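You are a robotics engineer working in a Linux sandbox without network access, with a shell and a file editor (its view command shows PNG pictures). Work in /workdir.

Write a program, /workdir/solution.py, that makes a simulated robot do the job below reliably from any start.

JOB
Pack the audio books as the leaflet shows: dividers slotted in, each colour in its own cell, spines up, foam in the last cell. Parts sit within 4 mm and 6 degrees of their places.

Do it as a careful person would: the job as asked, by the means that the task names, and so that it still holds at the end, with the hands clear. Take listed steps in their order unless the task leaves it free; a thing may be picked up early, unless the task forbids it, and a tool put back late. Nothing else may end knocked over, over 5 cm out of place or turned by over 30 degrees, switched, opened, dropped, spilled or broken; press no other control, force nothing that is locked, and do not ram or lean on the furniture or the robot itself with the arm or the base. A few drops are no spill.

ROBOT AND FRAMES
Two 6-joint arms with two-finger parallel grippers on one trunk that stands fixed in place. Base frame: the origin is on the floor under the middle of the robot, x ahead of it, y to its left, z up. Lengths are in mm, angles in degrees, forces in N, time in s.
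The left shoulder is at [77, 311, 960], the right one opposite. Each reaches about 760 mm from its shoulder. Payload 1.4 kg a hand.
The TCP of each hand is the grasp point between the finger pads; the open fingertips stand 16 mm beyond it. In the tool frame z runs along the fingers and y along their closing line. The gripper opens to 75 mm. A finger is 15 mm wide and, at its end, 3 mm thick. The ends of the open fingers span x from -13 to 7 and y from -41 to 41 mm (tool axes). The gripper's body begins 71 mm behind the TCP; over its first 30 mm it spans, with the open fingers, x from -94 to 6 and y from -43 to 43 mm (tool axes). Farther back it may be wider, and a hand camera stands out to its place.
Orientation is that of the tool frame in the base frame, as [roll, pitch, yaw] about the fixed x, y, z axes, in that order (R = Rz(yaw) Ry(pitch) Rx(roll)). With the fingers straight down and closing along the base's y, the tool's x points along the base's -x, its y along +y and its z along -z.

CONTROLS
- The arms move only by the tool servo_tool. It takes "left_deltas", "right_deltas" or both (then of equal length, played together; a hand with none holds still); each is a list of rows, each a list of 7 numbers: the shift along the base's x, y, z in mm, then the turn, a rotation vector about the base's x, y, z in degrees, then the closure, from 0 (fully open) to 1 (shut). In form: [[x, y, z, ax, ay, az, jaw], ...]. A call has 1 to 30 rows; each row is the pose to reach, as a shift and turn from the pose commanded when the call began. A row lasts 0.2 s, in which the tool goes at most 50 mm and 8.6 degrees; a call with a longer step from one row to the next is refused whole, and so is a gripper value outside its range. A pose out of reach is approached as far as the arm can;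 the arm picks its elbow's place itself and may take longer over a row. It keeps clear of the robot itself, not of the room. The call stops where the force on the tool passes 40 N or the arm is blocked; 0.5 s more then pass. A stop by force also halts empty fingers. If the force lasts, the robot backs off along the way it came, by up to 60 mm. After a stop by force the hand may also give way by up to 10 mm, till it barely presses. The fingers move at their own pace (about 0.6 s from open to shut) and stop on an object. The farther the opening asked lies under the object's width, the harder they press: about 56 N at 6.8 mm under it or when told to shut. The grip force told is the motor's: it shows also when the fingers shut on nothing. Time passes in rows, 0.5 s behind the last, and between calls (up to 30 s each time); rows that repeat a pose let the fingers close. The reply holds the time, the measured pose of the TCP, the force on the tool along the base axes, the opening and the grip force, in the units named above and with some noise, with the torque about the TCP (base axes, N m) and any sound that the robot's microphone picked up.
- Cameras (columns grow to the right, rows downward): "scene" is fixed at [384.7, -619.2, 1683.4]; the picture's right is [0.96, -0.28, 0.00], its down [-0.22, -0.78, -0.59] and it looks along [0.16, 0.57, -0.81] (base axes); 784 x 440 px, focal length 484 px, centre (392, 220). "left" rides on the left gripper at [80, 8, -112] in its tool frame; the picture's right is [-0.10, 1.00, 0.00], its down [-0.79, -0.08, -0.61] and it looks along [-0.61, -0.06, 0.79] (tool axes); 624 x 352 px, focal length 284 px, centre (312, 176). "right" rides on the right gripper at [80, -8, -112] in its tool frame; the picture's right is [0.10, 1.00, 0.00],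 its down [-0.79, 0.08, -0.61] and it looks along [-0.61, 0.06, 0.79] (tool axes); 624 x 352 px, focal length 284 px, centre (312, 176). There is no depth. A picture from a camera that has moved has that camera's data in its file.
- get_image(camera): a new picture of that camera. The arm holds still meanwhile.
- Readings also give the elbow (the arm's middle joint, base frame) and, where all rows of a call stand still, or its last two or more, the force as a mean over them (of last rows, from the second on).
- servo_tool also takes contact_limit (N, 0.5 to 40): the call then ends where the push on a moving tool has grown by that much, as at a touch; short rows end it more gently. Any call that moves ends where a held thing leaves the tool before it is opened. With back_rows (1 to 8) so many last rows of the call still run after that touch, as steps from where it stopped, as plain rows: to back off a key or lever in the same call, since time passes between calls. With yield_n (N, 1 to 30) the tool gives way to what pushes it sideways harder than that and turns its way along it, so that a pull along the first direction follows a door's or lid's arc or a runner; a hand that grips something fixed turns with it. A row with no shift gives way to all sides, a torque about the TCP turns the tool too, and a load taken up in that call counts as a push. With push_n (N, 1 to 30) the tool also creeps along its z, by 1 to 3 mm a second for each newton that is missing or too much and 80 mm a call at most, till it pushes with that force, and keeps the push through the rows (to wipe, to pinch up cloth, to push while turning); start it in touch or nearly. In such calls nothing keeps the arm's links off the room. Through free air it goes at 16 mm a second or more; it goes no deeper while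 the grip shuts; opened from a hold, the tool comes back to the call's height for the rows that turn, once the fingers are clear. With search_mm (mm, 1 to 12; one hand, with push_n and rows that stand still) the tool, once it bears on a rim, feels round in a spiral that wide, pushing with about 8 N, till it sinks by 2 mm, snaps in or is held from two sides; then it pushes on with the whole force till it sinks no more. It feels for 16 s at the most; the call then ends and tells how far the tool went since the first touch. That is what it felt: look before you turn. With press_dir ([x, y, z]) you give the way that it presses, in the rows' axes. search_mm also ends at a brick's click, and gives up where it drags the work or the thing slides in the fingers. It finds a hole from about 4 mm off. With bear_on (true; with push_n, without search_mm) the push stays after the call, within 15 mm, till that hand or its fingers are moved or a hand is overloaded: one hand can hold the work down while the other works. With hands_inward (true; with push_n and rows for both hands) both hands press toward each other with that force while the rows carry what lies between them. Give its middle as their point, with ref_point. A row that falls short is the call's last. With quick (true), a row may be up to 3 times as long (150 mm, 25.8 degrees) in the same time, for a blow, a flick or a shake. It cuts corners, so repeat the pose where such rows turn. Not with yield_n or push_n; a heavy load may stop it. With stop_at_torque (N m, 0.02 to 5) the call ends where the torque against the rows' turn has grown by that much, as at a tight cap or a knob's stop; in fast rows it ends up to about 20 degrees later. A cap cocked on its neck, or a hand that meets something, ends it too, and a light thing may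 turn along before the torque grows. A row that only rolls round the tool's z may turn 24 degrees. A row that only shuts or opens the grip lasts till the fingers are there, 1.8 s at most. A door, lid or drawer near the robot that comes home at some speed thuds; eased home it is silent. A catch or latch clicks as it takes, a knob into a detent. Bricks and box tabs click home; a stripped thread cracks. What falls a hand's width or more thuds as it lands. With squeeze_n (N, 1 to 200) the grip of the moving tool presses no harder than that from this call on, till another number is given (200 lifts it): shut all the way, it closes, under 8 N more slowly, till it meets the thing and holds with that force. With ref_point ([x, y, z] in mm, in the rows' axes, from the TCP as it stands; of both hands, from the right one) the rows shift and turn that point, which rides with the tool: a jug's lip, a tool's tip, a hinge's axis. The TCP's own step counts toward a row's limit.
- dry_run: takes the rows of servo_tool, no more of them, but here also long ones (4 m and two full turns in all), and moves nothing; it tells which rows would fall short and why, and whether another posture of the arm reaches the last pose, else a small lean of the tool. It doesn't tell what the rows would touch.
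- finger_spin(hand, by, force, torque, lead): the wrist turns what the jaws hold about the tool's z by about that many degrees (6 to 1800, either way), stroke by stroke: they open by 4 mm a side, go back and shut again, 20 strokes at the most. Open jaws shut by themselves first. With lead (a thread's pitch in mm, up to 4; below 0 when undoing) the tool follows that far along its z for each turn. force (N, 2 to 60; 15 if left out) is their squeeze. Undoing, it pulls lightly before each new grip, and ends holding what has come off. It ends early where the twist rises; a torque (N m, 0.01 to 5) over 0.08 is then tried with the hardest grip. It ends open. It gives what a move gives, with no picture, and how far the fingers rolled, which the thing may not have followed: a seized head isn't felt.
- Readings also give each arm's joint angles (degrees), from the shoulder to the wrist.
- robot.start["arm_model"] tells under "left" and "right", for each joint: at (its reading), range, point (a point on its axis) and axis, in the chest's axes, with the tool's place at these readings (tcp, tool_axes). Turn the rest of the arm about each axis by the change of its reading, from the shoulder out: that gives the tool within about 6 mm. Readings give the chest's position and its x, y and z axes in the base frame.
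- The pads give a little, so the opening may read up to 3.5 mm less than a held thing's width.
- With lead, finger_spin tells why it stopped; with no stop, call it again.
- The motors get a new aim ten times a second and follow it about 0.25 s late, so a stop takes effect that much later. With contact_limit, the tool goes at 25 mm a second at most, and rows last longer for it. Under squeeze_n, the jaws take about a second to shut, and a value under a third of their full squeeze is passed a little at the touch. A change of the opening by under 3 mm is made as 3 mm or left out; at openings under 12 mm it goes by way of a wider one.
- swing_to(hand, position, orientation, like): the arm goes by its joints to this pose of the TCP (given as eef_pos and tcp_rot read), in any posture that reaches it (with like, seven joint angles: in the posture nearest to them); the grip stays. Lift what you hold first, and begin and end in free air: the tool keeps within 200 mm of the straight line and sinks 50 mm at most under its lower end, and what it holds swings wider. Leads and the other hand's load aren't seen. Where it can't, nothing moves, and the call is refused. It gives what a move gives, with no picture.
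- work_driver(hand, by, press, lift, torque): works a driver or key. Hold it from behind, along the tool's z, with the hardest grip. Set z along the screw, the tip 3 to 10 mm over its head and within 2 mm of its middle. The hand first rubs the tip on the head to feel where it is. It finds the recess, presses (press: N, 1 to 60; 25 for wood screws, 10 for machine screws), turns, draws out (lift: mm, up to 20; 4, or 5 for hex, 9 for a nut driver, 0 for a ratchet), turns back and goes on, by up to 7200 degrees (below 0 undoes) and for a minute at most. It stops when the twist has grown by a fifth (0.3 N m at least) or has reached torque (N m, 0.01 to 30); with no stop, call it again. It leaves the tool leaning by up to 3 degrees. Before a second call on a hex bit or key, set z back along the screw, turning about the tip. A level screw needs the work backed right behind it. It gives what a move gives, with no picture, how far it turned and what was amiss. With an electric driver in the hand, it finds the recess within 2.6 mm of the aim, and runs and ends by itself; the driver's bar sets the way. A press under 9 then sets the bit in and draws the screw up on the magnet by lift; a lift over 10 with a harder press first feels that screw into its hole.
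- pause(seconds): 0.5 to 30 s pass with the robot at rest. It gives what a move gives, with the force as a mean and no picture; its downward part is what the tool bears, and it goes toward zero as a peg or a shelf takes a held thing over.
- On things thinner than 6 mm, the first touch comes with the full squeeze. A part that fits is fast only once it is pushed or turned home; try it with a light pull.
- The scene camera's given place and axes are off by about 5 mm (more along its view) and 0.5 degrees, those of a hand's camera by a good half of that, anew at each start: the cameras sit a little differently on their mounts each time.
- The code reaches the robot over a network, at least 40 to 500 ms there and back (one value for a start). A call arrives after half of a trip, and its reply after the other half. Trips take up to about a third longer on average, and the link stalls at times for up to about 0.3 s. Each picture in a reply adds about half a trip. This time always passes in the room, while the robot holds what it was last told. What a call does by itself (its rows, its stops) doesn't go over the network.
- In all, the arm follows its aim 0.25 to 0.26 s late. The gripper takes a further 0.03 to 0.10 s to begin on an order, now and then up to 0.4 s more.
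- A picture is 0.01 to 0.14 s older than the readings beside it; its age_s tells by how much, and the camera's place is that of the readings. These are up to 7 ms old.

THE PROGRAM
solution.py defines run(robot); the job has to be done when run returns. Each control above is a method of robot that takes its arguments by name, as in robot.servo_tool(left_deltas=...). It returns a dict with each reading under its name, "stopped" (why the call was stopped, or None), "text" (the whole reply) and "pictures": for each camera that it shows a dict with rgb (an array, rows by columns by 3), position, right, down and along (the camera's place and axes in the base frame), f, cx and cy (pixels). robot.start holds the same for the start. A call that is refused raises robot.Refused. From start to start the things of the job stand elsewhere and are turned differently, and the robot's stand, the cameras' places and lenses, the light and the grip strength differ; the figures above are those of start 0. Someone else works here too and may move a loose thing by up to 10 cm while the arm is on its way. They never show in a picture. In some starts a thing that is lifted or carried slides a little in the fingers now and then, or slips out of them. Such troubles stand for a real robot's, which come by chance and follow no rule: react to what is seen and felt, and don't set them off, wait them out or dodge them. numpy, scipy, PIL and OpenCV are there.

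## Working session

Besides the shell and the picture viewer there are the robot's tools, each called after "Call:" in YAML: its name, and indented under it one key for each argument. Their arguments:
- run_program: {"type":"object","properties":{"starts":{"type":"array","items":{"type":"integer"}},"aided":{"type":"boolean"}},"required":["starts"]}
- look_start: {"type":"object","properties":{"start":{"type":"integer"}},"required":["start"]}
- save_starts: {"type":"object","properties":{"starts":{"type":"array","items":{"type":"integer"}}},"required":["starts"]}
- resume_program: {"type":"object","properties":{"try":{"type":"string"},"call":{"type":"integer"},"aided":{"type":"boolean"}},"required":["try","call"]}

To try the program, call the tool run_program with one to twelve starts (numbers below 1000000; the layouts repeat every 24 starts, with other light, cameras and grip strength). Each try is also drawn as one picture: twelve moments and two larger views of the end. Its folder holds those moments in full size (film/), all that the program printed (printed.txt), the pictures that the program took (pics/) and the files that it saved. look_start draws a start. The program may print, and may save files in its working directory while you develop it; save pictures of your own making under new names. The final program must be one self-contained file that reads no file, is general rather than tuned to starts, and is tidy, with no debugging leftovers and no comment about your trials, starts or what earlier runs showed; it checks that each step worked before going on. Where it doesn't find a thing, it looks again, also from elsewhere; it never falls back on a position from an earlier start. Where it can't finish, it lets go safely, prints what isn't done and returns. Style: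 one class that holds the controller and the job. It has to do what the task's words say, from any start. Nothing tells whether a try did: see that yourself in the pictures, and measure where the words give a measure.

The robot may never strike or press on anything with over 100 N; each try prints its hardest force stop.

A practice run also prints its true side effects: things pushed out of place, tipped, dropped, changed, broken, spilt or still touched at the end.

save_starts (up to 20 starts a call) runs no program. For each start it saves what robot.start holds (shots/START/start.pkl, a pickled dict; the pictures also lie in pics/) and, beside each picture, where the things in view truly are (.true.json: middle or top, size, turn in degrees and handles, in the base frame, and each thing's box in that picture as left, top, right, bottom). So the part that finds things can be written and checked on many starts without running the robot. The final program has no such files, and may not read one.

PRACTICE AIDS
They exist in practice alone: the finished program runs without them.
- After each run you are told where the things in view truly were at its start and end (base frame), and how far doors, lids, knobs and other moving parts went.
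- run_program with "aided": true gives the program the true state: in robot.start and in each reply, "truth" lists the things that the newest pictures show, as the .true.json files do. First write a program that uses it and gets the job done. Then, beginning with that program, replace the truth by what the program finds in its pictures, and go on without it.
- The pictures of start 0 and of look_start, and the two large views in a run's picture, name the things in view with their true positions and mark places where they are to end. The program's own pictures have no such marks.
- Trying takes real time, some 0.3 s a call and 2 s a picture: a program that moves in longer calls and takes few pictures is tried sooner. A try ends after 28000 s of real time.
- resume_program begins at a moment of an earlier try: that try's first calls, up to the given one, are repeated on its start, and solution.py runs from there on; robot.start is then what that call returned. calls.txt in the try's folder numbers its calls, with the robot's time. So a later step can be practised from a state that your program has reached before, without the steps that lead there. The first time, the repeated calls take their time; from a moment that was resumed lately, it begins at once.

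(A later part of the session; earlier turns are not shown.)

```bash
cd /workdir && cat src/c_survey.py; cat build.sh
```

```text
    # ------------------------------------------------------------ finding things

    def overview(self):
        """A scene picture of the whole work area, put together from several poses of the arms."""
        area = np.array([(x, y, TABLE + 30) for x in range(280, 800, 25) for y in range(-380, 500, 25)])
        for arm in self.arms:
            if arm.side * self.frame(arm)[1, 3] < 120:
                self.park(arm)
        whole = self.snap(self.scene)
        pixels = project(whole, apply(inverse(self.frame(self.scene)), area))
        for _ in range(4):
            unseen = pixels[look_up(whole.hidden[None], pixels)]
            if len(unseen) < 0.03 * len(area):
                break
            for arm in self.arms:
                if not look_up(self.arm_mask(whole, arm, self.frame(arm), arm.angles)[None], unseen).any():
                    continue
                options = [hand_pose((x, arm.side * y, 1010), arm.side * azimuth, tilt)
                           for x, y, azimuth, tilt in ((250, 480, 0, 0), (300, 130, -20, 0), (290, 300, 0, 0),
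                                                       (480, 440, 0, 25), (480, 150, -20, 25))]
                hiding = [look_up(self.arm_mask(whole, arm, hand, self.solve(arm, hand)[0])[None], unseen).sum()
                          for hand in options]
                self.travel(arm, self.within_reach(arm, options[np.argmin(hiding)]))
            view = self.snap(self.scene)
            fresh = whole.hidden & ~view.hidden
            whole.rgb[fresh], whole.hidden[fresh] = view.rgb[fresh], False
        return prepared(whole)

    @staticmethod
    def tint(view, kind):
        """How well each pixel's colour suits wood, foam, card or a cassette's colour."""
        rgb = blurred(view.rgb, 1)
        light = np.log(rgb.mean(2) / np.percentile(rgb[~view.hidden].mean(1), 85) + 0.01)
        shade, level, spread, give = LOOKS.get(kind) or (SHADES[kind], -0.4, 0.3, 0.9)
        miss = np.sum((hue(rgb) - hue(shade)) ** 2, axis=2) / spread ** 2 + ((light - level) / give) ** 2
        return 0.5 * np.exp(-0.5 * miss) * ~view.hidden

    def place_holder(self, view, holder, xs, ys, yaws, tint=None):
        """Finds the box or a rack, with what is in it, among a grid of places. It is lost if it doesn't match.

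        The slots of a rack look alike, so several of the likeliest places are fitted in full.
        """
        blocks = [np.sort(apply(self.relative(part, holder), corners(part.shape)), axis=0)[None, [0, -1]]
                  for part in self.family(holder)[1:]]
        whole = Record(kind=holder.kind, parent=None, place=pose(), states=self.certain,
                       shape=np.vstack([holder.shape, *blocks]))
        places, scores = self.sweep(view, whole, xs, ys, yaws, tint)
        before, outcomes = (self.mean, self.covariance), []
        for _ in range(6):
            (x, y, yaw), score = places[scores.argmax()], scores.max()
            scores[np.all(np.abs(places - (x, y, yaw)) < (20, 20, 6), axis=1)] = -1
            self.mean, self.covariance = (each.copy() for each in before)
            self.reset(holder, None, pose((x, y, TABLE), (0, 0, yaw)), STANDING * (20, 20, 5, 5, 5, 12))
            match = np.nan_to_num(self.fit(view, self.family(holder), least=0.3))
            outcomes.append((match + 0.2 * score, match, holder.place, self.mean, self.covariance))
        _, match, holder.place, self.mean, self.covariance = max(outcomes, key=lambda outcome: outcome[0])
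        holder.lost = match < 0.3

    def find_rack(self, view, arm):
        """Adds the rack on this arm's side, with the parts that stand in it."""
        cassettes, dividers = rack_slots(arm.side)
        rack = self.add_thing("rack", rack_shape(arm.side), None, pose(), np.zeros(6))
        rack.name = arm.name + " rack"
        self.racks.append(rack)
        for x, y in cassettes:
            self.add_part("cassette", rack, (x, y, BOARD), (0.7, 0.5, 0.1, 0.4, 0.05, 0.3))
        for x, y in dividers:
            self.add_part("cross", rack, (x, y, BOARD), (1.0, 0.6, 0.1, 3.0, 0.05, 0.3))
        self.place_holder(view, rack, range(300, 620, 4), arm.side * np.arange(130, 480, 4), (-4, 0, 4))

    def add_part(self, kind, parent, position, spread):
        part = self.add_thing(kind, part_shape(kind), parent, pose(position), spread)
        part.colour, part.hues, part.grip, part.failed, part.suspect = kind, [], None, [], False
        part.cell, part.spot, part.lanes = None, None, (0, 0)
        self.parts.append(part)
        return part

    def find_box(self, view):
        self.box = self.add_thing("box", box_shape(), None, pose(), np.zeros(6))
        self.place_holder(view, self.box, range(330, 790, 6), range(-170, 260, 6), range(-90, 90, 4),
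                          self.tint(view, "box"))

    def check(self, view, holder):
        """Measures the box or a rack with what is in it."""
        if not self.recognise(view, self.family(holder)):
            self.lose(holder)
            raise Trouble(f"the {holder.name} isn't where it was")

    def find_again(self, holder):
        """Looks around the last place of the box or a rack: in the scene picture, then with the hands' cameras."""
        x, y, yaw = self.ground(holder)
        around = np.arange(-130, 131, 5)
        for arm in (None, *self.arms):
            if arm is not None:
                self.park(self.other(arm))
            view = self.overview() if arm is None else self.look_at(arm, np.array([x, y]), distance=380)
            self.place_holder(view, holder, x + around, y + around, yaw + np.arange(-45, 46, 3))
            if holder.lost:
                continue
            if np.linalg.norm(self.ground(holder)[:2] - (x, y)) < 15:
                # A false alarm: thin rails and walls match poorly in a blurred picture, so less is asked from now on.
                holder.least = max(holder.least - 0.04, MATCH - 0.12)
            self.loosen(holder, STANDING * 6)
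            try:
                arm = self.nearest_arm(self.ground(holder))
                self.park(self.other(arm))
                return self.check(self.look_at(arm, self.ground(holder)), holder)
            except Trouble:
                self.back_off()
        self.reset(holder, None, pose((x, y, TABLE), (0, 0, yaw)), np.zeros(6))
        holder.lost = True
        raise Trouble(f"the {holder.name} isn't found")

    def find_holders(self):
        for holder in (*self.racks, self.box):
            if holder.lost:
                self.find_again(holder)

    def holder_under(self, place):
        """The rack or box over which a pose lies, if any."""
        return next((holder for holder in (*self.racks, self.box)
                     if clearance(self.ground(holder), footprint(holder.shape), (*place[:2, 3], 0), (0, 0)) < 0), None)

    def find_foam(self, view):
        """Finds the foam block standing on the table or on a rack. If it isn't seen, it is searched for later."""
        places, scores = self.sweep(view, self.foam, range(300, 800, 5), range(-300, 380, 5), range(-90, 90, 10),
                                    self.tint(view, "foam"))
        for other in [self.box] + self.parts[:-1]:
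            scores[clearance(places, footprint(self.foam.shape), self.ground(other), footprint(other.shape)) < -8] = -1
        x, y, yaw = places[scores.argmax()]
        place = pose((x, y, TABLE), (0, 0, yaw))
        rack = self.holder_under(place)
        self.reset(self.foam, None, moved(place, (0, 0, BOARD * bool(rack))), (8, 8, 2, 0.1, 0.1, 6))
        self.attach(self.foam, rack)
        if scores.max() < 0.3:
            self.lose(self.foam)
        else:
            self.fit(view, [self.foam])

    def note_colours(self, view, rack):
        solids = [(self.relative(thing, view.camera), thing.shape) for thing in self.known()]
        length, _, height = SIZES["cassette"]
        spine = [(x, y, height) for x in np.linspace(4 - length / 2, length / 2 - 4, 20) for y in (-5, -2, 2, 5)]
        ends = list(itertools.product((-length / 2, length / 2), (-4, 0, 4), np.linspace(25, height - 4, 10)))
        for part in self.family(rack):
            if part.kind == "cassette":
                points = apply(self.relative(part, view.camera), spine + ends)
                points = points[points[:, 2] > 25]
                depth = cast(np.zeros(3), points / points[:, 2:], solids)[0]
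                pixels = project(view, points[np.abs(depth - points[:, 2]) < 1])
                column, row = np.rint(pixels[look_up(~view.hidden[None], pixels)]).astype(int).T
                part.hues += list(hue(view.rgb[row, column]))

    def sort_colours(self):
        """Names the cassettes' colours, two of each. Lettering and glare make many samples pale."""
        cassettes = [part for part in self.parts if part.kind == "cassette"]
        names, costs = list(SHADES) * 2, []
        for part in cassettes:
            if len(part.hues) < 20:
                raise Trouble("a cassette's colour isn't seen")
            hues = np.array(part.hues)
            strong = np.median(hues[np.argsort(np.linalg.norm(hues, axis=1))[len(hues) // 2:]], axis=0)
            costs.append([np.sum((strong - hue(SHADES[name])) ** 2) for name in names])
        for part, column in zip(cassettes, linear_sum_assignment(costs)[1]):
            part.colour, part.name = names[column], names[column] + " cassette"

    def comb_evidence(self, view, part):
        """How much better the comb's shape fits a divider than a cross divider's."""
        matches = []
        for kind in ("comb", "cross"):
            part.shape = part_shape(kind)
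            matches.append(self.fit(view, [part], least=np.inf))
        return np.nan_to_num(matches[0] - matches[1])

    def study_rack(self, arm, rack):
        """Lets a hand look at its rack and the box from several postures. Returns each divider's comb evidence."""
        self.park(self.other(arm))
        x, y, _ = self.ground(rack)
        votes, seen = {part: 0.0 for part in self.family(rack) if part.kind == "cross"}, 0
        for ahead, inward, height, azimuth, tilt in ((-115, 0, 250, 0, 0), (-90, 120, 200, -25, 8),
                                                     (-40, 190, 220, 15, 15), (0, 60, 210, 60, 20)):
            view = self.look_from(arm, hand_pose((x + ahead, y - arm.side * inward, TABLE + height),
                                                 -arm.side * azimuth, tilt))
            if self.fit(view, self.family(rack)) >= MATCH:
                seen += 1
                self.note_colours(view, rack)
                for part in votes:
                    votes[part] += self.comb_evidence(view, part)
            self.fit(view, [self.box])
            if self.foam.parent is None and not self.foam.lost:
                self.fit(view, [self.foam], least=0.5)
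            self.foam.best_match = np.fmax(self.foam.best_match, self.foam.match)
        if seen < 2:
            raise Trouble(f"the {arm.name} hand's camera doesn't recognise the {rack.name}")
        return votes

    def survey(self):
        """Finds everything in the scene picture, then lets each hand learn its errors on it."""
        self.mean, self.covariance = (each.copy() for each in self.prior)
        self.things, self.parts, self.racks = [], [], []
        view = self.overview()
        for arm in self.arms:
            self.find_rack(view, arm)
        self.find_box(view)
        self.find_holders()
        self.foam = self.add_part("foam", None, (0, 0, 0), np.zeros(6))
        self.foam.best_match = 0.0
        self.find_foam(view)
        # The scene picture is coarse and the arms hide parts of it, so the hands' pictures may overrule it.
        for thing in self.standing():
            if thing.parent is None:
                self.loosen(thing, STANDING * 8)
        votes = {}
        for arm, rack in zip(self.arms, self.racks):
            votes.update(self.study_rack(arm, rack))
        comb = max(votes, key=votes.get)
        comb.kind, comb.colour, comb.shape = "comb", "comb", part_shape("comb")
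        for part in votes:
            part.name = part.kind + " divider"
        self.sort_colours()
        if self.foam.best_match < 0.52:
            self.lose(self.foam)

    def seek_foam(self):
        """Searches for the foam at once if the survey has missed it, so that the hands keep clear of it."""
        self.find_holders()
        if self.foam.lost:
            self.search(self.foam, was_seen=False)

#!/bin/bash
# ./build.sh [final | extra-file]
cd /workdir; cat src/[a-y]_*.py > packer.py
if [ "$1" = final ]; then cp packer.py solution.py; else cat packer.py src/z_dev.py $1 > solution.py; fi
python3 -c "import ast;ast.parse(open('solution.py').read())"; python3 -m pyflakes packer.py 2>/dev/null; wc -l solution.py
```

```bash
cd /workdir && ./build.sh final && python3 lint.py solution.py && grep -n -i -E "open\(|pickle|truth|start [0-9]|debug|todo|earlier|trial" solution.py | head; grep -n "print(" solution.py; md5sum solution.py; cp solution.py final_v11.py
```

```text
2276 solution.py
unused top []
unused methods Record ['__init__']
unused methods Trouble []
unused methods Postponed []
unused methods Packer ['__init__']
attrs never read []
long [] triple blank 0 double in class 0
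770:            trials = draws[:, None] + noise
771:            scores = score(maps, trials.reshape(-1, used)).reshape(len(draws), -1)
772:            draws = trials[np.arange(len(draws)), scores.argmax(1)]
1178:            trials = np.repeat(places[:kept], 30, axis=0) @ poses(
1180:            cores, margins = self.gaps_below(relief, size, trials)
1181:            trials[:, 2, 3] += np.maximum(-cores - 3, 0) - np.maximum(margins - 3, 0)
1182:            scores = self.pose_scores(views, size, trials, step < 1.3).reshape(kept, -1)
1183:            places = trials[np.arange(kept) * 30 + scores.argmax(1)][np.argsort(-scores.max(1))]
232:def footprint(shape):
952:                     if clearance(self.ground(holder), footprint(holder.shape), (*place[:2, 3], 0), (0, 0)) < 0), None)
959:            scores[clearance(places, footprint(self.foam.shape), self.ground(other), footprint(other.shape)) < -8] = -1
1476:                print("Trying again:", trouble)
1494:        gaps = np.min([clearance(ways, BOX_HALF, self.ground(thing), footprint(thing.shape))
1880:        gaps = np.min([clearance(spots, (length / 2, width / 2), self.ground(thing), footprint(thing.shape))
2205:                    print("Left for later:", trouble)
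2244:            print("Letting go on the box:", trouble)
2261:            print("Stopping:", trouble)
2267:            print("The hands aren't clear:", trouble)
2270:            print("Not packed:", ", ".join(missing) or "everything")
2272:            print("The box is packed.")
0d4d68793171cb91b4f2048c84b5dee1  solution.py
```

Call:
run_program:
  starts: [576,577,578,579,580,581,582,583,584,585,586,587]

```text
start 576: the program ran to its end; ended at 968 s after 529 calls; force stops 0; side effects: none; picture: runs/058_start576/film.png
truly, at the start (base frame, mm): cassette box middle [622.0, 27.0, 768.0], turned -96.0 degrees; comb divider middle [445.0, 392.0, 770.0], turned 0.0 degrees; cross divider middle [445.0, 432.0, 770.0], turned 0.0 degrees; cross divider middle [445.0, -332.0, 770.0], turned 0.0 degrees; cross divider middle [445.0, -372.0, 770.0], turned 0.0 degrees; boxed cassette middle [379.0, -205.0, 781.0], turned -90.0 degrees; boxed cassette middle [511.0, 345.0, 781.0], turned -90.0 degrees; boxed cassette middle [511.0, -285.0, 781.0], turned -90.0 degrees; boxed cassette middle [511.0, 305.0, 781.0], turned -90.0 degrees; boxed cassette middle [379.0, -245.0, 781.0], turned -90.0 degrees; boxed cassette middle [379.0, 345.0, 781.0], turned -90.0 degrees; boxed cassette middle [379.0, -285.0, 781.0], turned -90.0 degrees; boxed cassette middle [511.0, 265.0, 781.0], turned -90.0 degrees; boxed cassette middle [379.0, 305.0, 781.0], turned -90.0 degrees; boxed cassette middle [511.0, -205.0, 781.0], turned -90.0 degrees; boxed cassette middle [379.0, -165.0, 781.0], turned -90.0 degrees
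truly, at the end (base frame, mm): cassette box middle [416.0, 3.0, 768.0], turned -88.0 degrees; comb divider middle [416.0, 3.0, 773.0], turned -88.0 degrees; cross divider middle [418.0, -39.0, 773.0], turned 2.0 degrees; boxed cassette middle [470.0, 75.0, 784.0], turned -89.0 degrees; boxed cassette middle [473.0, 56.0, 784.0], turned -88.0 degrees; boxed cassette middle [474.0, 32.0, 784.0], turned -89.0 degrees; boxed cassette middle [474.0, 14.0, 784.0], turned -88.0 degrees; boxed cassette middle [476.0, -6.0, 784.0], turned -88.0 degrees; boxed cassette middle [476.0, -27.0, 784.0], turned -88.0 degrees; boxed cassette middle [477.0, -47.0, 784.0], turned -88.0 degrees; boxed cassette middle [476.0, -66.0, 784.0], turned -89.0 degrees; boxed cassette middle [356.0, 53.0, 784.0], turned -89.0 degrees; boxed cassette middle [356.0, 72.0, 784.0], turned -89.0 degrees; boxed cassette middle [357.0, 11.0, 784.0], turned -89.0 degrees; boxed cassette middle [358.0, 31.0, 784.0], turned -89.0 degrees; boxed cassette middle [361.0, -30.0, 784.0], turned -88.0 degrees
The box is packed.

start 577: the program ran to its end; ended at 1103 s after 575 calls; force stops 0; side effects: none; picture: runs/058_start577/film.png
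truly, at the start (base frame, mm): cassette box middle [697.0, -3.0, 768.0], turned 92.0 degrees; comb divider middle [495.0, 392.0, 770.0], turned 0.0 degrees; cross divider middle [495.0, 432.0, 770.0], turned 0.0 degrees; cross divider middle [495.0, -332.0, 770.0], turned 0.0 degrees; cross divider middle [495.0, -372.0, 770.0], turned 0.0 degrees; boxed cassette middle [429.0, -205.0, 781.0], turned -90.0 degrees; boxed cassette middle [561.0, 345.0, 781.0], turned -90.0 degrees; boxed cassette middle [561.0, -285.0, 781.0], turned -90.0 degrees; boxed cassette middle [561.0, 305.0, 781.0], turned -90.0 degrees; boxed cassette middle [429.0, -245.0, 781.0], turned -90.0 degrees; boxed cassette middle [429.0, 345.0, 781.0], turned -90.0 degrees; boxed cassette middle [429.0, -285.0, 781.0], turned -90.0 degrees; boxed cassette middle [561.0, 265.0, 781.0], turned -90.0 degrees; boxed cassette middle [429.0, 305.0, 781.0], turned -90.0 degrees; boxed cassette middle [561.0, -205.0, 781.0], turned -90.0 degrees; boxed cassette middle [429.0, -165.0, 781.0], turned -90.0 degrees
truly, at the end (base frame, mm): cassette box middle [451.0, -5.0, 768.0], turned 90.0 degrees; comb divider middle [450.0, -4.0, 773.0], turned -90.0 degrees; cross divider middle [451.0, -4.0, 773.0], turned 1.0 degrees; cross divider middle [451.0, -45.0, 773.0], turned 0.0 degrees; boxed cassette middle [392.0, -76.0, 784.0], turned -90.0 degrees; boxed cassette middle [393.0, -56.0, 784.0], turned -89.0 degrees; boxed cassette middle [392.0, -35.0, 784.0], turned -90.0 degrees; boxed cassette middle [392.0, -15.0, 784.0], turned -89.0 degrees; boxed cassette middle [393.0, 6.0, 784.0], turned -90.0 degrees; boxed cassette middle [393.0, 26.0, 784.0], turned -90.0 degrees; boxed cassette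 middle [392.0, 47.0, 784.0], turned -90.0 degrees; boxed cassette middle [392.0, 65.0, 784.0], turned -90.0 degrees; boxed cassette middle [509.0, -55.0, 784.0], turned -90.0 degrees; boxed cassette middle [507.0, -75.0, 784.0], turned -90.0 degrees; boxed cassette middle [508.0, -14.0, 784.0], turned -89.0 degrees; boxed cassette middle [508.0, -33.0, 784.0], turned -90.0 degrees
Trying again: the box isn't where it was
The box is packed.

start 578: the program ran to its end; ended at 1271 s after 565 calls; force stops 0; side effects: none; picture: runs/058_start578/film.png
truly, at the start (base frame, mm): cassette box middle [597.0, 65.0, 768.0], turned -87.0 degrees; comb divider middle [495.0, 441.0, 770.0], turned 0.0 degrees; cross divider middle [495.0, 481.0, 770.0], turned 0.0 degrees; cross divider middle [495.0, -282.0, 770.0], turned 0.0 degrees; cross divider middle [495.0, -322.0, 770.0], turned 0.0 degrees; boxed cassette middle [429.0, -155.0, 781.0], turned -90.0 degrees; boxed cassette middle [561.0, 394.0, 781.0], turned -90.0 degrees; boxed cassette middle [561.0, -235.0, 781.0], turned -90.0 degrees; boxed cassette middle [561.0, 354.0, 781.0], turned -90.0 degrees; boxed cassette middle [429.0, -195.0, 781.0], turned -90.0 degrees; boxed cassette middle [429.0, 394.0, 781.0], turned -90.0 degrees; boxed cassette middle [429.0, -235.0, 781.0], turned -90.0 degrees; boxed cassette middle [561.0, 314.0, 781.0], turned -90.0 degrees; boxed cassette middle [429.0, 354.0, 781.0], turned -90.0 degrees; boxed cassette middle [561.0, -155.0, 781.0], turned -90.0 degrees; boxed cassette middle [429.0, -115.0, 781.0], turned -90.0 degrees
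truly, at the end (base frame, mm): cassette box middle [455.0, 26.0, 768.0], turned -89.0 degrees; comb divider middle [456.0, 26.0, 773.0], turned -89.0 degrees; cross divider middle [454.0, 25.0, 773.0], turned 1.0 degrees; cross divider middle [455.0, -16.0, 773.0], turned 2.0 degrees; boxed cassette middle [512.0, 98.0, 784.0], turned -89.0 degrees; boxed cassette middle [513.0, 79.0, 784.0], turned -89.0 degrees; boxed cassette middle [512.0, 57.0, 784.0], turned -89.0 degrees; boxed cassette middle [513.0, 37.0, 784.0], turned -89.0 degrees; boxed cassette middle [512.0, 16.0, 784.0], turned -88.0 degrees; boxed cassette middle [514.0, -3.0, 784.0], turned -88.0 degrees; boxed cassette middle [515.0, -25.0, 784.0], turned -88.0 degrees; boxed cassette middle [515.0, -44.0, 784.0], turned -89.0 degrees; boxed cassette middle [397.0, 76.0, 784.0], turned -89.0 degrees; boxed cassette middle [394.0, 94.0, 784.0], turned -89.0 degrees; boxed cassette middle [398.0, 34.0, 784.0], turned -89.0 degrees; boxed cassette middle [396.0, 54.0, 784.0], turned -89.0 degrees
The box is packed.

start 579: the program ran to its end; ended at 1018 s after 547 calls; force stops 0; side effects: none; picture: runs/058_start579/film.png
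truly, at the start (base frame, mm): cassette box middle [623.0, 49.0, 768.0], turned -101.0 degrees; comb divider middle [495.0, 392.0, 770.0], turned 0.0 degrees; cross divider middle [495.0, 432.0, 770.0], turned 0.0 degrees; cross divider middle [495.0, -332.0, 770.0], turned 0.0 degrees; cross divider middle [495.0, -372.0, 770.0], turned 0.0 degrees; boxed cassette middle [429.0, -205.0, 781.0], turned -90.0 degrees; boxed cassette middle [561.0, 345.0, 781.0], turned -90.0 degrees; boxed cassette middle [561.0, -285.0, 781.0], turned -90.0 degrees; boxed cassette middle [561.0, 305.0, 781.0], turned -90.0 degrees; boxed cassette middle [429.0, -245.0, 781.0], turned -90.0 degrees; boxed cassette middle [429.0, 345.0, 781.0], turned -90.0 degrees; boxed cassette middle [429.0, -285.0, 781.0], turned -90.0 degrees; boxed cassette middle [561.0, 265.0, 781.0], turned -90.0 degrees; boxed cassette middle [429.0, 305.0, 781.0], turned -90.0 degrees; boxed cassette middle [561.0, -205.0, 781.0], turned -90.0 degrees; boxed cassette middle [429.0, -165.0, 781.0], turned -90.0 degrees
truly, at the end (base frame, mm): cassette box middle [452.0, 7.0, 768.0], turned -90.0 degrees; comb divider middle [452.0, 6.0, 773.0], turned -89.0 degrees; cross divider middle [452.0, 6.0, 773.0], turned 0.0 degrees; cross divider middle [453.0, -35.0, 773.0], turned 0.0 degrees; boxed cassette middle [511.0, 78.0, 784.0], turned -90.0 degrees; boxed cassette middle [511.0, 59.0, 784.0], turned -90.0 degrees; boxed cassette middle [509.0, 36.0, 784.0], turned -89.0 degrees; boxed cassette middle [511.0, 18.0, 784.0], turned -90.0 degrees; boxed cassette middle [509.0, -3.0, 784.0], turned -90.0 degrees; boxed cassette middle [509.0, -24.0, 784.0], turned -90.0 degrees; boxed cassette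 middle [510.0, -45.0, 784.0], turned -90.0 degrees; boxed cassette middle [510.0, -64.0, 784.0], turned -90.0 degrees; boxed cassette middle [396.0, 59.0, 784.0], turned -90.0 degrees; boxed cassette middle [394.0, 77.0, 784.0], turned -90.0 degrees; boxed cassette middle [394.0, 17.0, 784.0], turned -90.0 degrees; boxed cassette middle [395.0, 38.0, 784.0], turned -90.0 degrees
The box is packed.

start 580: the program ran to its end; ended at 1031 s after 548 calls; force stops 0; side effects: none; picture: runs/058_start580/film.png
truly, at the start (base frame, mm): cassette box middle [619.0, 57.0, 768.0], turned -78.0 degrees; comb divider middle [445.0, 442.0, 770.0], turned 0.0 degrees; cross divider middle [445.0, 482.0, 770.0], turned 0.0 degrees; cross divider middle [445.0, -282.0, 770.0], turned 0.0 degrees; cross divider middle [445.0, -322.0, 770.0], turned 0.0 degrees; boxed cassette middle [379.0, -155.0, 781.0], turned -90.0 degrees; boxed cassette middle [511.0, 395.0, 781.0], turned -90.0 degrees; boxed cassette middle [511.0, -235.0, 781.0], turned -90.0 degrees; boxed cassette middle [511.0, 355.0, 781.0], turned -90.0 degrees; boxed cassette middle [379.0, -195.0, 781.0], turned -90.0 degrees; boxed cassette middle [379.0, 395.0, 781.0], turned -90.0 degrees; boxed cassette middle [379.0, -235.0, 781.0], turned -90.0 degrees; boxed cassette middle [511.0, 315.0, 781.0], turned -90.0 degrees; boxed cassette middle [379.0, 355.0, 781.0], turned -90.0 degrees; boxed cassette middle [511.0, -155.0, 781.0], turned -90.0 degrees; boxed cassette middle [379.0, -115.0, 781.0], turned -90.0 degrees
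truly, at the end (base frame, mm): cassette box middle [398.0, 20.0, 768.0], turned -90.0 degrees; comb divider middle [399.0, 21.0, 773.0], turned -90.0 degrees; cross divider middle [398.0, 20.0, 773.0], turned 0.0 degrees; cross divider middle [398.0, -21.0, 773.0], turned 0.0 degrees; boxed cassette middle [456.0, 90.0, 784.0], turned -89.0 degrees; boxed cassette middle [456.0, 73.0, 784.0], turned -89.0 degrees; boxed cassette middle [457.0, 50.0, 784.0], turned -90.0 degrees; boxed cassette middle [457.0, 31.0, 784.0], turned -90.0 degrees; boxed cassette middle [456.0, 9.0, 784.0], turned -89.0 degrees; boxed cassette middle [456.0, -10.0, 784.0], turned -89.0 degrees; boxed cassette middle [457.0, -31.0, 784.0], turned -90.0 degrees; boxed cassette middle [458.0, -50.0, 784.0], turned -90.0 degrees; boxed cassette middle [342.0, 71.0, 784.0], turned -90.0 degrees; boxed cassette middle [339.0, 90.0, 784.0], turned -90.0 degrees; boxed cassette middle [340.0, 30.0, 784.0], turned -90.0 degrees; boxed cassette middle [341.0, 50.0, 784.0], turned -90.0 degrees
The box is packed.

start 581: the program ran to its end; ended at 1068 s after 540 calls; force stops 0; side effects: none; picture: runs/058_start581/film.png
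truly, at the start (base frame, mm): cassette box middle [635.0, 62.0, 768.0], turned -108.0 degrees; comb divider middle [495.0, 442.0, 770.0], turned 0.0 degrees; cross divider middle [495.0, 482.0, 770.0], turned 0.0 degrees; cross divider middle [495.0, -282.0, 770.0], turned 0.0 degrees; cross divider middle [495.0, -322.0, 770.0], turned 0.0 degrees; boxed cassette middle [429.0, -155.0, 781.0], turned -90.0 degrees; boxed cassette middle [561.0, 395.0, 781.0], turned -90.0 degrees; boxed cassette middle [561.0, -235.0, 781.0], turned -90.0 degrees; boxed cassette middle [561.0, 355.0, 781.0], turned -90.0 degrees; boxed cassette middle [429.0, -195.0, 781.0], turned -90.0 degrees; boxed cassette middle [429.0, 395.0, 781.0], turned -90.0 degrees; boxed cassette middle [429.0, -235.0, 781.0], turned -90.0 degrees; boxed cassette middle [561.0, 315.0, 781.0], turned -90.0 degrees; boxed cassette middle [429.0, 355.0, 781.0], turned -90.0 degrees; boxed cassette middle [561.0, -155.0, 781.0], turned -90.0 degrees; boxed cassette middle [429.0, -115.0, 781.0], turned -90.0 degrees
truly, at the end (base frame, mm): cassette box middle [450.0, 23.0, 768.0], turned -89.0 degrees; comb divider middle [452.0, 22.0, 773.0], turned -89.0 degrees; cross divider middle [451.0, 22.0, 773.0], turned 1.0 degrees; cross divider middle [451.0, -19.0, 773.0], turned 1.0 degrees; boxed cassette middle [507.0, 94.0, 784.0], turned -89.0 degrees; boxed cassette middle [508.0, 75.0, 784.0], turned -89.0 degrees; boxed cassette middle [507.0, 52.0, 784.0], turned -89.0 degrees; boxed cassette middle [509.0, 34.0, 784.0], turned -89.0 degrees; boxed cassette middle [509.0, 12.0, 784.0], turned -90.0 degrees; boxed cassette middle [510.0, -6.0, 784.0], turned -89.0 degrees; boxed cassette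 middle [510.0, -29.0, 784.0], turned -89.0 degrees; boxed cassette middle [509.0, -47.0, 784.0], turned -89.0 degrees; boxed cassette middle [393.0, 74.0, 784.0], turned -90.0 degrees; boxed cassette middle [391.0, 92.0, 784.0], turned -90.0 degrees; boxed cassette middle [392.0, 32.0, 784.0], turned -90.0 degrees; boxed cassette middle [392.0, 53.0, 784.0], turned -90.0 degrees
The box is packed.

start 582: the program ran to its end; ended at 1075 s after 548 calls; force stops 0; side effects: none; picture: runs/058_start582/film.png
truly, at the start (base frame, mm): cassette box middle [598.0, 40.0, 768.0], turned -106.0 degrees; comb divider middle [395.0, 392.0, 770.0], turned 0.0 degrees; cross divider middle [395.0, 432.0, 770.0], turned 0.0 degrees; cross divider middle [395.0, -332.0, 770.0], turned 0.0 degrees; cross divider middle [395.0, -372.0, 770.0], turned 0.0 degrees; boxed cassette middle [329.0, -205.0, 781.0], turned -90.0 degrees; boxed cassette middle [461.0, 345.0, 781.0], turned -90.0 degrees; boxed cassette middle [461.0, -285.0, 781.0], turned -90.0 degrees; boxed cassette middle [461.0, 305.0, 781.0], turned -90.0 degrees; boxed cassette middle [329.0, -245.0, 781.0], turned -90.0 degrees; boxed cassette middle [329.0, 345.0, 781.0], turned -90.0 degrees; boxed cassette middle [329.0, -285.0, 781.0], turned -90.0 degrees; boxed cassette middle [461.0, 265.0, 781.0], turned -90.0 degrees; boxed cassette middle [329.0, 305.0, 781.0], turned -90.0 degrees; boxed cassette middle [461.0, -205.0, 781.0], turned -90.0 degrees; boxed cassette middle [329.0, -165.0, 781.0], turned -90.0 degrees
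truly, at the end (base frame, mm): cassette box middle [419.0, 5.0, 768.0], turned -90.0 degrees; comb divider middle [420.0, 5.0, 773.0], turned -90.0 degrees; cross divider middle [419.0, 4.0, 773.0], turned 0.0 degrees; cross divider middle [420.0, -37.0, 773.0], turned 0.0 degrees; boxed cassette middle [477.0, 74.0, 784.0], turned -90.0 degrees; boxed cassette middle [479.0, 55.0, 784.0], turned -90.0 degrees; boxed cassette middle [479.0, 35.0, 784.0], turned -90.0 degrees; boxed cassette middle [479.0, 14.0, 784.0], turned -90.0 degrees; boxed cassette middle [478.0, -7.0, 784.0], turned -90.0 degrees; boxed cassette middle [478.0, -27.0, 784.0], turned -91.0 degrees; boxed cassette middle [478.0, -48.0, 784.0], turned -90.0 degrees; boxed cassette middle [478.0, -67.0, 784.0], turned -90.0 degrees; boxed cassette middle [362.0, 57.0, 784.0], turned -91.0 degrees; boxed cassette middle [361.0, 76.0, 784.0], turned -90.0 degrees; boxed cassette middle [362.0, 14.0, 784.0], turned -90.0 degrees; boxed cassette middle [362.0, 36.0, 784.0], turned -90.0 degrees
Trying again: the far end of the foam doesn't go in
Trying again: the far end of the foam doesn't go in
The box is packed.

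start 583: the program ran to its end; ended at 1300 s after 641 calls; force stops 0; side effects: none; picture: runs/058_start583/film.png
truly, at the start (base frame, mm): cassette box middle [646.0, 90.0, 768.0], turned -89.0 degrees; comb divider middle [495.0, 442.0, 770.0], turned 0.0 degrees; cross divider middle [495.0, 482.0, 770.0], turned 0.0 degrees; cross divider middle [495.0, -282.0, 770.0], turned 0.0 degrees; cross divider middle [495.0, -322.0, 770.0], turned 0.0 degrees; boxed cassette middle [429.0, -155.0, 781.0], turned -90.0 degrees; boxed cassette middle [561.0, 395.0, 781.0], turned -90.0 degrees; boxed cassette middle [561.0, -235.0, 781.0], turned -90.0 degrees; boxed cassette middle [561.0, 355.0, 781.0], turned -90.0 degrees; boxed cassette middle [429.0, -195.0, 781.0], turned -90.0 degrees; boxed cassette middle [429.0, 395.0, 781.0], turned -90.0 degrees; boxed cassette middle [429.0, -235.0, 781.0], turned -90.0 degrees; boxed cassette middle [561.0, 315.0, 781.0], turned -90.0 degrees; boxed cassette middle [429.0, 355.0, 781.0], turned -90.0 degrees; boxed cassette middle [561.0, -155.0, 781.0], turned -90.0 degrees; boxed cassette middle [429.0, -115.0, 781.0], turned -90.0 degrees
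truly, at the end (base frame, mm): cassette box middle [454.0, 21.0, 768.0], turned -89.0 degrees; comb divider middle [455.0, 21.0, 773.0], turned -90.0 degrees; cross divider middle [454.0, 20.0, 773.0], turned 1.0 degrees; cross divider middle [455.0, -21.0, 773.0], turned 1.0 degrees; boxed cassette middle [511.0, 92.0, 784.0], turned -89.0 degrees; boxed cassette middle [512.0, 72.0, 784.0], turned -89.0 degrees; boxed cassette middle [512.0, 51.0, 784.0], turned -89.0 degrees; boxed cassette middle [513.0, 30.0, 784.0], turned -89.0 degrees; boxed cassette middle [512.0, 10.0, 784.0], turned -89.0 degrees; boxed cassette middle [513.0, -11.0, 784.0], turned -89.0 degrees; boxed cassette middle [511.0, -32.0, 784.0], turned -89.0 degrees; boxed cassette middle [514.0, -49.0, 784.0], turned -89.0 degrees; boxed cassette middle [398.0, 70.0, 784.0], turned -89.0 degrees; boxed cassette middle [396.0, 90.0, 784.0], turned -89.0 degrees; boxed cassette middle [396.0, 29.0, 784.0], turned -89.0 degrees; boxed cassette middle [396.0, 50.0, 784.0], turned -89.0 degrees
Trying again: the cross divider isn't where it was
Trying again: the far end of the yellow cassette doesn't go in
Trying again: the blue cassette slipped out of the fingers
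Trying again: the far end of the white cassette doesn't go in
Trying again: the white cassette slipped out of the fingers
Trying again: the green cassette caught on the rim
The box is packed.

start 584: the program ran to its end; ended at 953 s after 524 calls; force stops 0; side effects: none; picture: runs/058_start584/film.png
truly, at the start (base frame, mm): cassette box middle [589.0, 17.0, 768.0], turned -97.0 degrees; comb divider middle [395.0, 392.0, 770.0], turned 0.0 degrees; cross divider middle [395.0, 432.0, 770.0], turned 0.0 degrees; cross divider middle [395.0, -332.0, 770.0], turned 0.0 degrees; cross divider middle [395.0, -372.0, 770.0], turned 0.0 degrees; boxed cassette middle [329.0, -205.0, 781.0], turned -90.0 degrees; boxed cassette middle [461.0, 345.0, 781.0], turned -90.0 degrees; boxed cassette middle [461.0, -285.0, 781.0], turned -90.0 degrees; boxed cassette middle [461.0, 305.0, 781.0], turned -90.0 degrees; boxed cassette middle [329.0, -245.0, 781.0], turned -90.0 degrees; boxed cassette middle [329.0, 345.0, 781.0], turned -90.0 degrees; boxed cassette middle [329.0, -285.0, 781.0], turned -90.0 degrees; boxed cassette middle [461.0, 265.0, 781.0], turned -90.0 degrees; boxed cassette middle [329.0, 305.0, 781.0], turned -90.0 degrees; boxed cassette middle [461.0, -205.0, 781.0], turned -90.0 degrees; boxed cassette middle [329.0, -165.0, 781.0], turned -90.0 degrees
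truly, at the end (base frame, mm): cassette box middle [406.0, 5.0, 768.0], turned -90.0 degrees; comb divider middle [407.0, 5.0, 773.0], turned -90.0 degrees; cross divider middle [407.0, -36.0, 773.0], turned 0.0 degrees; boxed cassette middle [464.0, 76.0, 784.0], turned -91.0 degrees; boxed cassette middle [465.0, 56.0, 784.0], turned -90.0 degrees; boxed cassette middle [464.0, 35.0, 784.0], turned -90.0 degrees; boxed cassette middle [464.0, 15.0, 784.0], turned -90.0 degrees; boxed cassette middle [464.0, -6.0, 784.0], turned -90.0 degrees; boxed cassette middle [465.0, -25.0, 784.0], turned -90.0 degrees; boxed cassette middle [465.0, -47.0, 784.0], turned -90.0 degrees; boxed cassette middle [465.0, -65.0, 784.0], turned -90.0 degrees; boxed cassette middle [349.0, 56.0, 784.0], turned -91.0 degrees; boxed cassette middle [349.0, 75.0, 784.0], turned -90.0 degrees; boxed cassette middle [348.0, 16.0, 784.0], turned -90.0 degrees; boxed cassette middle [349.0, 35.0, 784.0], turned -90.0 degrees; boxed cassette middle [350.0, -26.0, 784.0], turned -90.0 degrees
The box is packed.

start 585: the program ran to its end; ended at 1000 s after 566 calls; force stops 0; side effects: none; picture: runs/058_start585/film.png
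truly, at the start (base frame, mm): cassette box middle [647.0, 32.0, 768.0], turned 87.0 degrees; comb divider middle [495.0, 392.0, 770.0], turned 0.0 degrees; cross divider middle [495.0, 432.0, 770.0], turned 0.0 degrees; cross divider middle [495.0, -332.0, 770.0], turned 0.0 degrees; cross divider middle [495.0, -372.0, 770.0], turned 0.0 degrees; boxed cassette middle [429.0, -205.0, 781.0], turned -90.0 degrees; boxed cassette middle [561.0, 345.0, 781.0], turned -90.0 degrees; boxed cassette middle [561.0, -285.0, 781.0], turned -90.0 degrees; boxed cassette middle [561.0, 305.0, 781.0], turned -90.0 degrees; boxed cassette middle [429.0, -245.0, 781.0], turned -90.0 degrees; boxed cassette middle [429.0, 345.0, 781.0], turned -90.0 degrees; boxed cassette middle [429.0, -285.0, 781.0], turned -90.0 degrees; boxed cassette middle [561.0, 265.0, 781.0], turned -90.0 degrees; boxed cassette middle [429.0, 305.0, 781.0], turned -90.0 degrees; boxed cassette middle [561.0, -205.0, 781.0], turned -90.0 degrees; boxed cassette middle [429.0, -165.0, 781.0], turned -90.0 degrees
truly, at the end (base frame, mm): cassette box middle [450.0, 0.0, 768.0], turned 90.0 degrees; comb divider middle [449.0, 1.0, 773.0], turned -90.0 degrees; cross divider middle [449.0, 1.0, 773.0], turned 0.0 degrees; cross divider middle [450.0, -40.0, 773.0], turned 0.0 degrees; boxed cassette middle [391.0, -71.0, 784.0], turned -90.0 degrees; boxed cassette middle [391.0, -51.0, 784.0], turned -90.0 degrees; boxed cassette middle [391.0, -29.0, 784.0], turned -90.0 degrees; boxed cassette middle [391.0, -10.0, 784.0], turned -90.0 degrees; boxed cassette middle [391.0, 11.0, 784.0], turned -89.0 degrees; boxed cassette middle [391.0, 31.0, 784.0], turned -90.0 degrees; boxed cassette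 middle [390.0, 53.0, 784.0], turned -90.0 degrees; boxed cassette middle [391.0, 71.0, 784.0], turned -90.0 degrees; boxed cassette middle [507.0, -50.0, 784.0], turned -90.0 degrees; boxed cassette middle [507.0, -70.0, 784.0], turned -90.0 degrees; boxed cassette middle [507.0, -10.0, 784.0], turned -90.0 degrees; boxed cassette middle [507.0, -29.0, 784.0], turned -90.0 degrees
Trying again: the far end of the cross divider doesn't go in
Trying again: the far end of the cross divider doesn't go in
The box is packed.

start 586: the program ran to its end; ended at 1165 s after 548 calls; force stops 0; side effects: none; picture: runs/058_start586/film.png
truly, at the start (base frame, mm): cassette box middle [636.0, 51.0, 768.0], turned -91.0 degrees; comb divider middle [495.0, 442.0, 770.0], turned 0.0 degrees; cross divider middle [495.0, 482.0, 770.0], turned 0.0 degrees; cross divider middle [495.0, -282.0, 770.0], turned 0.0 degrees; cross divider middle [495.0, -322.0, 770.0], turned 0.0 degrees; boxed cassette middle [429.0, -155.0, 781.0], turned -90.0 degrees; boxed cassette middle [561.0, 395.0, 781.0], turned -90.0 degrees; boxed cassette middle [561.0, -235.0, 781.0], turned -90.0 degrees; boxed cassette middle [561.0, 355.0, 781.0], turned -90.0 degrees; boxed cassette middle [429.0, -195.0, 781.0], turned -90.0 degrees; boxed cassette middle [429.0, 395.0, 781.0], turned -90.0 degrees; boxed cassette middle [429.0, -235.0, 781.0], turned -90.0 degrees; boxed cassette middle [561.0, 315.0, 781.0], turned -90.0 degrees; boxed cassette middle [429.0, 355.0, 781.0], turned -90.0 degrees; boxed cassette middle [561.0, -155.0, 781.0], turned -90.0 degrees; boxed cassette middle [429.0, -115.0, 781.0], turned -90.0 degrees
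truly, at the end (base frame, mm): cassette box middle [452.0, 27.0, 768.0], turned -88.0 degrees; comb divider middle [454.0, 26.0, 773.0], turned -88.0 degrees; cross divider middle [453.0, 27.0, 773.0], turned 2.0 degrees; cross divider middle [454.0, -15.0, 773.0], turned 2.0 degrees; boxed cassette middle [507.0, 100.0, 784.0], turned -88.0 degrees; boxed cassette middle [510.0, 82.0, 784.0], turned -88.0 degrees; boxed cassette middle [509.0, 60.0, 784.0], turned -88.0 degrees; boxed cassette middle [511.0, 39.0, 784.0], turned -88.0 degrees; boxed cassette middle [510.0, 19.0, 784.0], turned -88.0 degrees; boxed cassette middle [513.0, -2.0, 784.0], turned -88.0 degrees; boxed cassette middle [513.0, -23.0, 784.0], turned -88.0 degrees; boxed cassette middle [514.0, -41.0, 784.0], turned -88.0 degrees; boxed cassette middle [395.0, 77.0, 784.0], turned -88.0 degrees; boxed cassette middle [392.0, 95.0, 784.0], turned -88.0 degrees; boxed cassette middle [395.0, 35.0, 784.0], turned -88.0 degrees; boxed cassette middle [393.0, 56.0, 784.0], turned -88.0 degrees
The box is packed.

start 587: the program ran to its end; ended at 1150 s after 556 calls; force stops 0; side effects: none; picture: runs/058_start587/film.png
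truly, at the start (base frame, mm): cassette box middle [597.0, 41.0, 768.0], turned -99.0 degrees; comb divider middle [395.0, 442.0, 770.0], turned 0.0 degrees; cross divider middle [395.0, 482.0, 770.0], turned 0.0 degrees; cross divider middle [395.0, -282.0, 770.0], turned 0.0 degrees; cross divider middle [395.0, -322.0, 770.0], turned 0.0 degrees; boxed cassette middle [329.0, -155.0, 781.0], turned -90.0 degrees; boxed cassette middle [461.0, 395.0, 781.0], turned -90.0 degrees; boxed cassette middle [461.0, -235.0, 781.0], turned -90.0 degrees; boxed cassette middle [461.0, 355.0, 781.0], turned -90.0 degrees; boxed cassette middle [329.0, -195.0, 781.0], turned -90.0 degrees; boxed cassette middle [329.0, 395.0, 781.0], turned -90.0 degrees; boxed cassette middle [329.0, -235.0, 781.0], turned -90.0 degrees; boxed cassette middle [461.0, 315.0, 781.0], turned -90.0 degrees; boxed cassette middle [329.0, 355.0, 781.0], turned -90.0 degrees; boxed cassette middle [461.0, -155.0, 781.0], turned -90.0 degrees; boxed cassette middle [329.0, -115.0, 781.0], turned -90.0 degrees
truly, at the end (base frame, mm): cassette box middle [416.0, 23.0, 768.0], turned -89.0 degrees; comb divider middle [417.0, 23.0, 773.0], turned -89.0 degrees; cross divider middle [417.0, 23.0, 773.0], turned 1.0 degrees; cross divider middle [417.0, -19.0, 773.0], turned 1.0 degrees; boxed cassette middle [473.0, 95.0, 784.0], turned -89.0 degrees; boxed cassette middle [474.0, 75.0, 784.0], turned -89.0 degrees; boxed cassette middle [474.0, 54.0, 784.0], turned -89.0 degrees; boxed cassette middle [475.0, 34.0, 784.0], turned -89.0 degrees; boxed cassette middle [475.0, 14.0, 784.0], turned -89.0 degrees; boxed cassette middle [476.0, -7.0, 784.0], turned -88.0 degrees; boxed cassette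 middle [476.0, -28.0, 784.0], turned -89.0 degrees; boxed cassette middle [475.0, -47.0, 784.0], turned -89.0 degrees; boxed cassette middle [359.0, 73.0, 784.0], turned -89.0 degrees; boxed cassette middle [356.0, 92.0, 784.0], turned -89.0 degrees; boxed cassette middle [359.0, 32.0, 784.0], turned -89.0 degrees; boxed cassette middle [359.0, 51.0, 784.0], turned -89.0 degrees
Trying again: the green cassette slipped out of the fingers
The box is packed.
```

```bash
cd /workdir && python3 fin.py 058; cat fin.py
```

```text
import sys,glob,cv2,numpy as np
ims=[]
for d in sorted(glob.glob(f'runs/{sys.argv[1]}_start*')):
    ps=sorted(glob.glob(d+'/pics/*.png'),key=lambda p:int(p.split('/')[-1].split('_')[0]))
    im=cv2.imread(ps[-1])[0:330,110:530].copy()
    cv2.putText(im,d.split('start')[1]+' '+ps[-1].split('/')[-1],(4,16),0,.55,(0,255,255),2);ims.append(im)
while len(ims)%4: ims.append(ims[0]*0)
cv2.imwrite('v/m.png',np.vstack([np.hstack(ims[i:i+4]) for i in range(0,len(ims),4)]))
```

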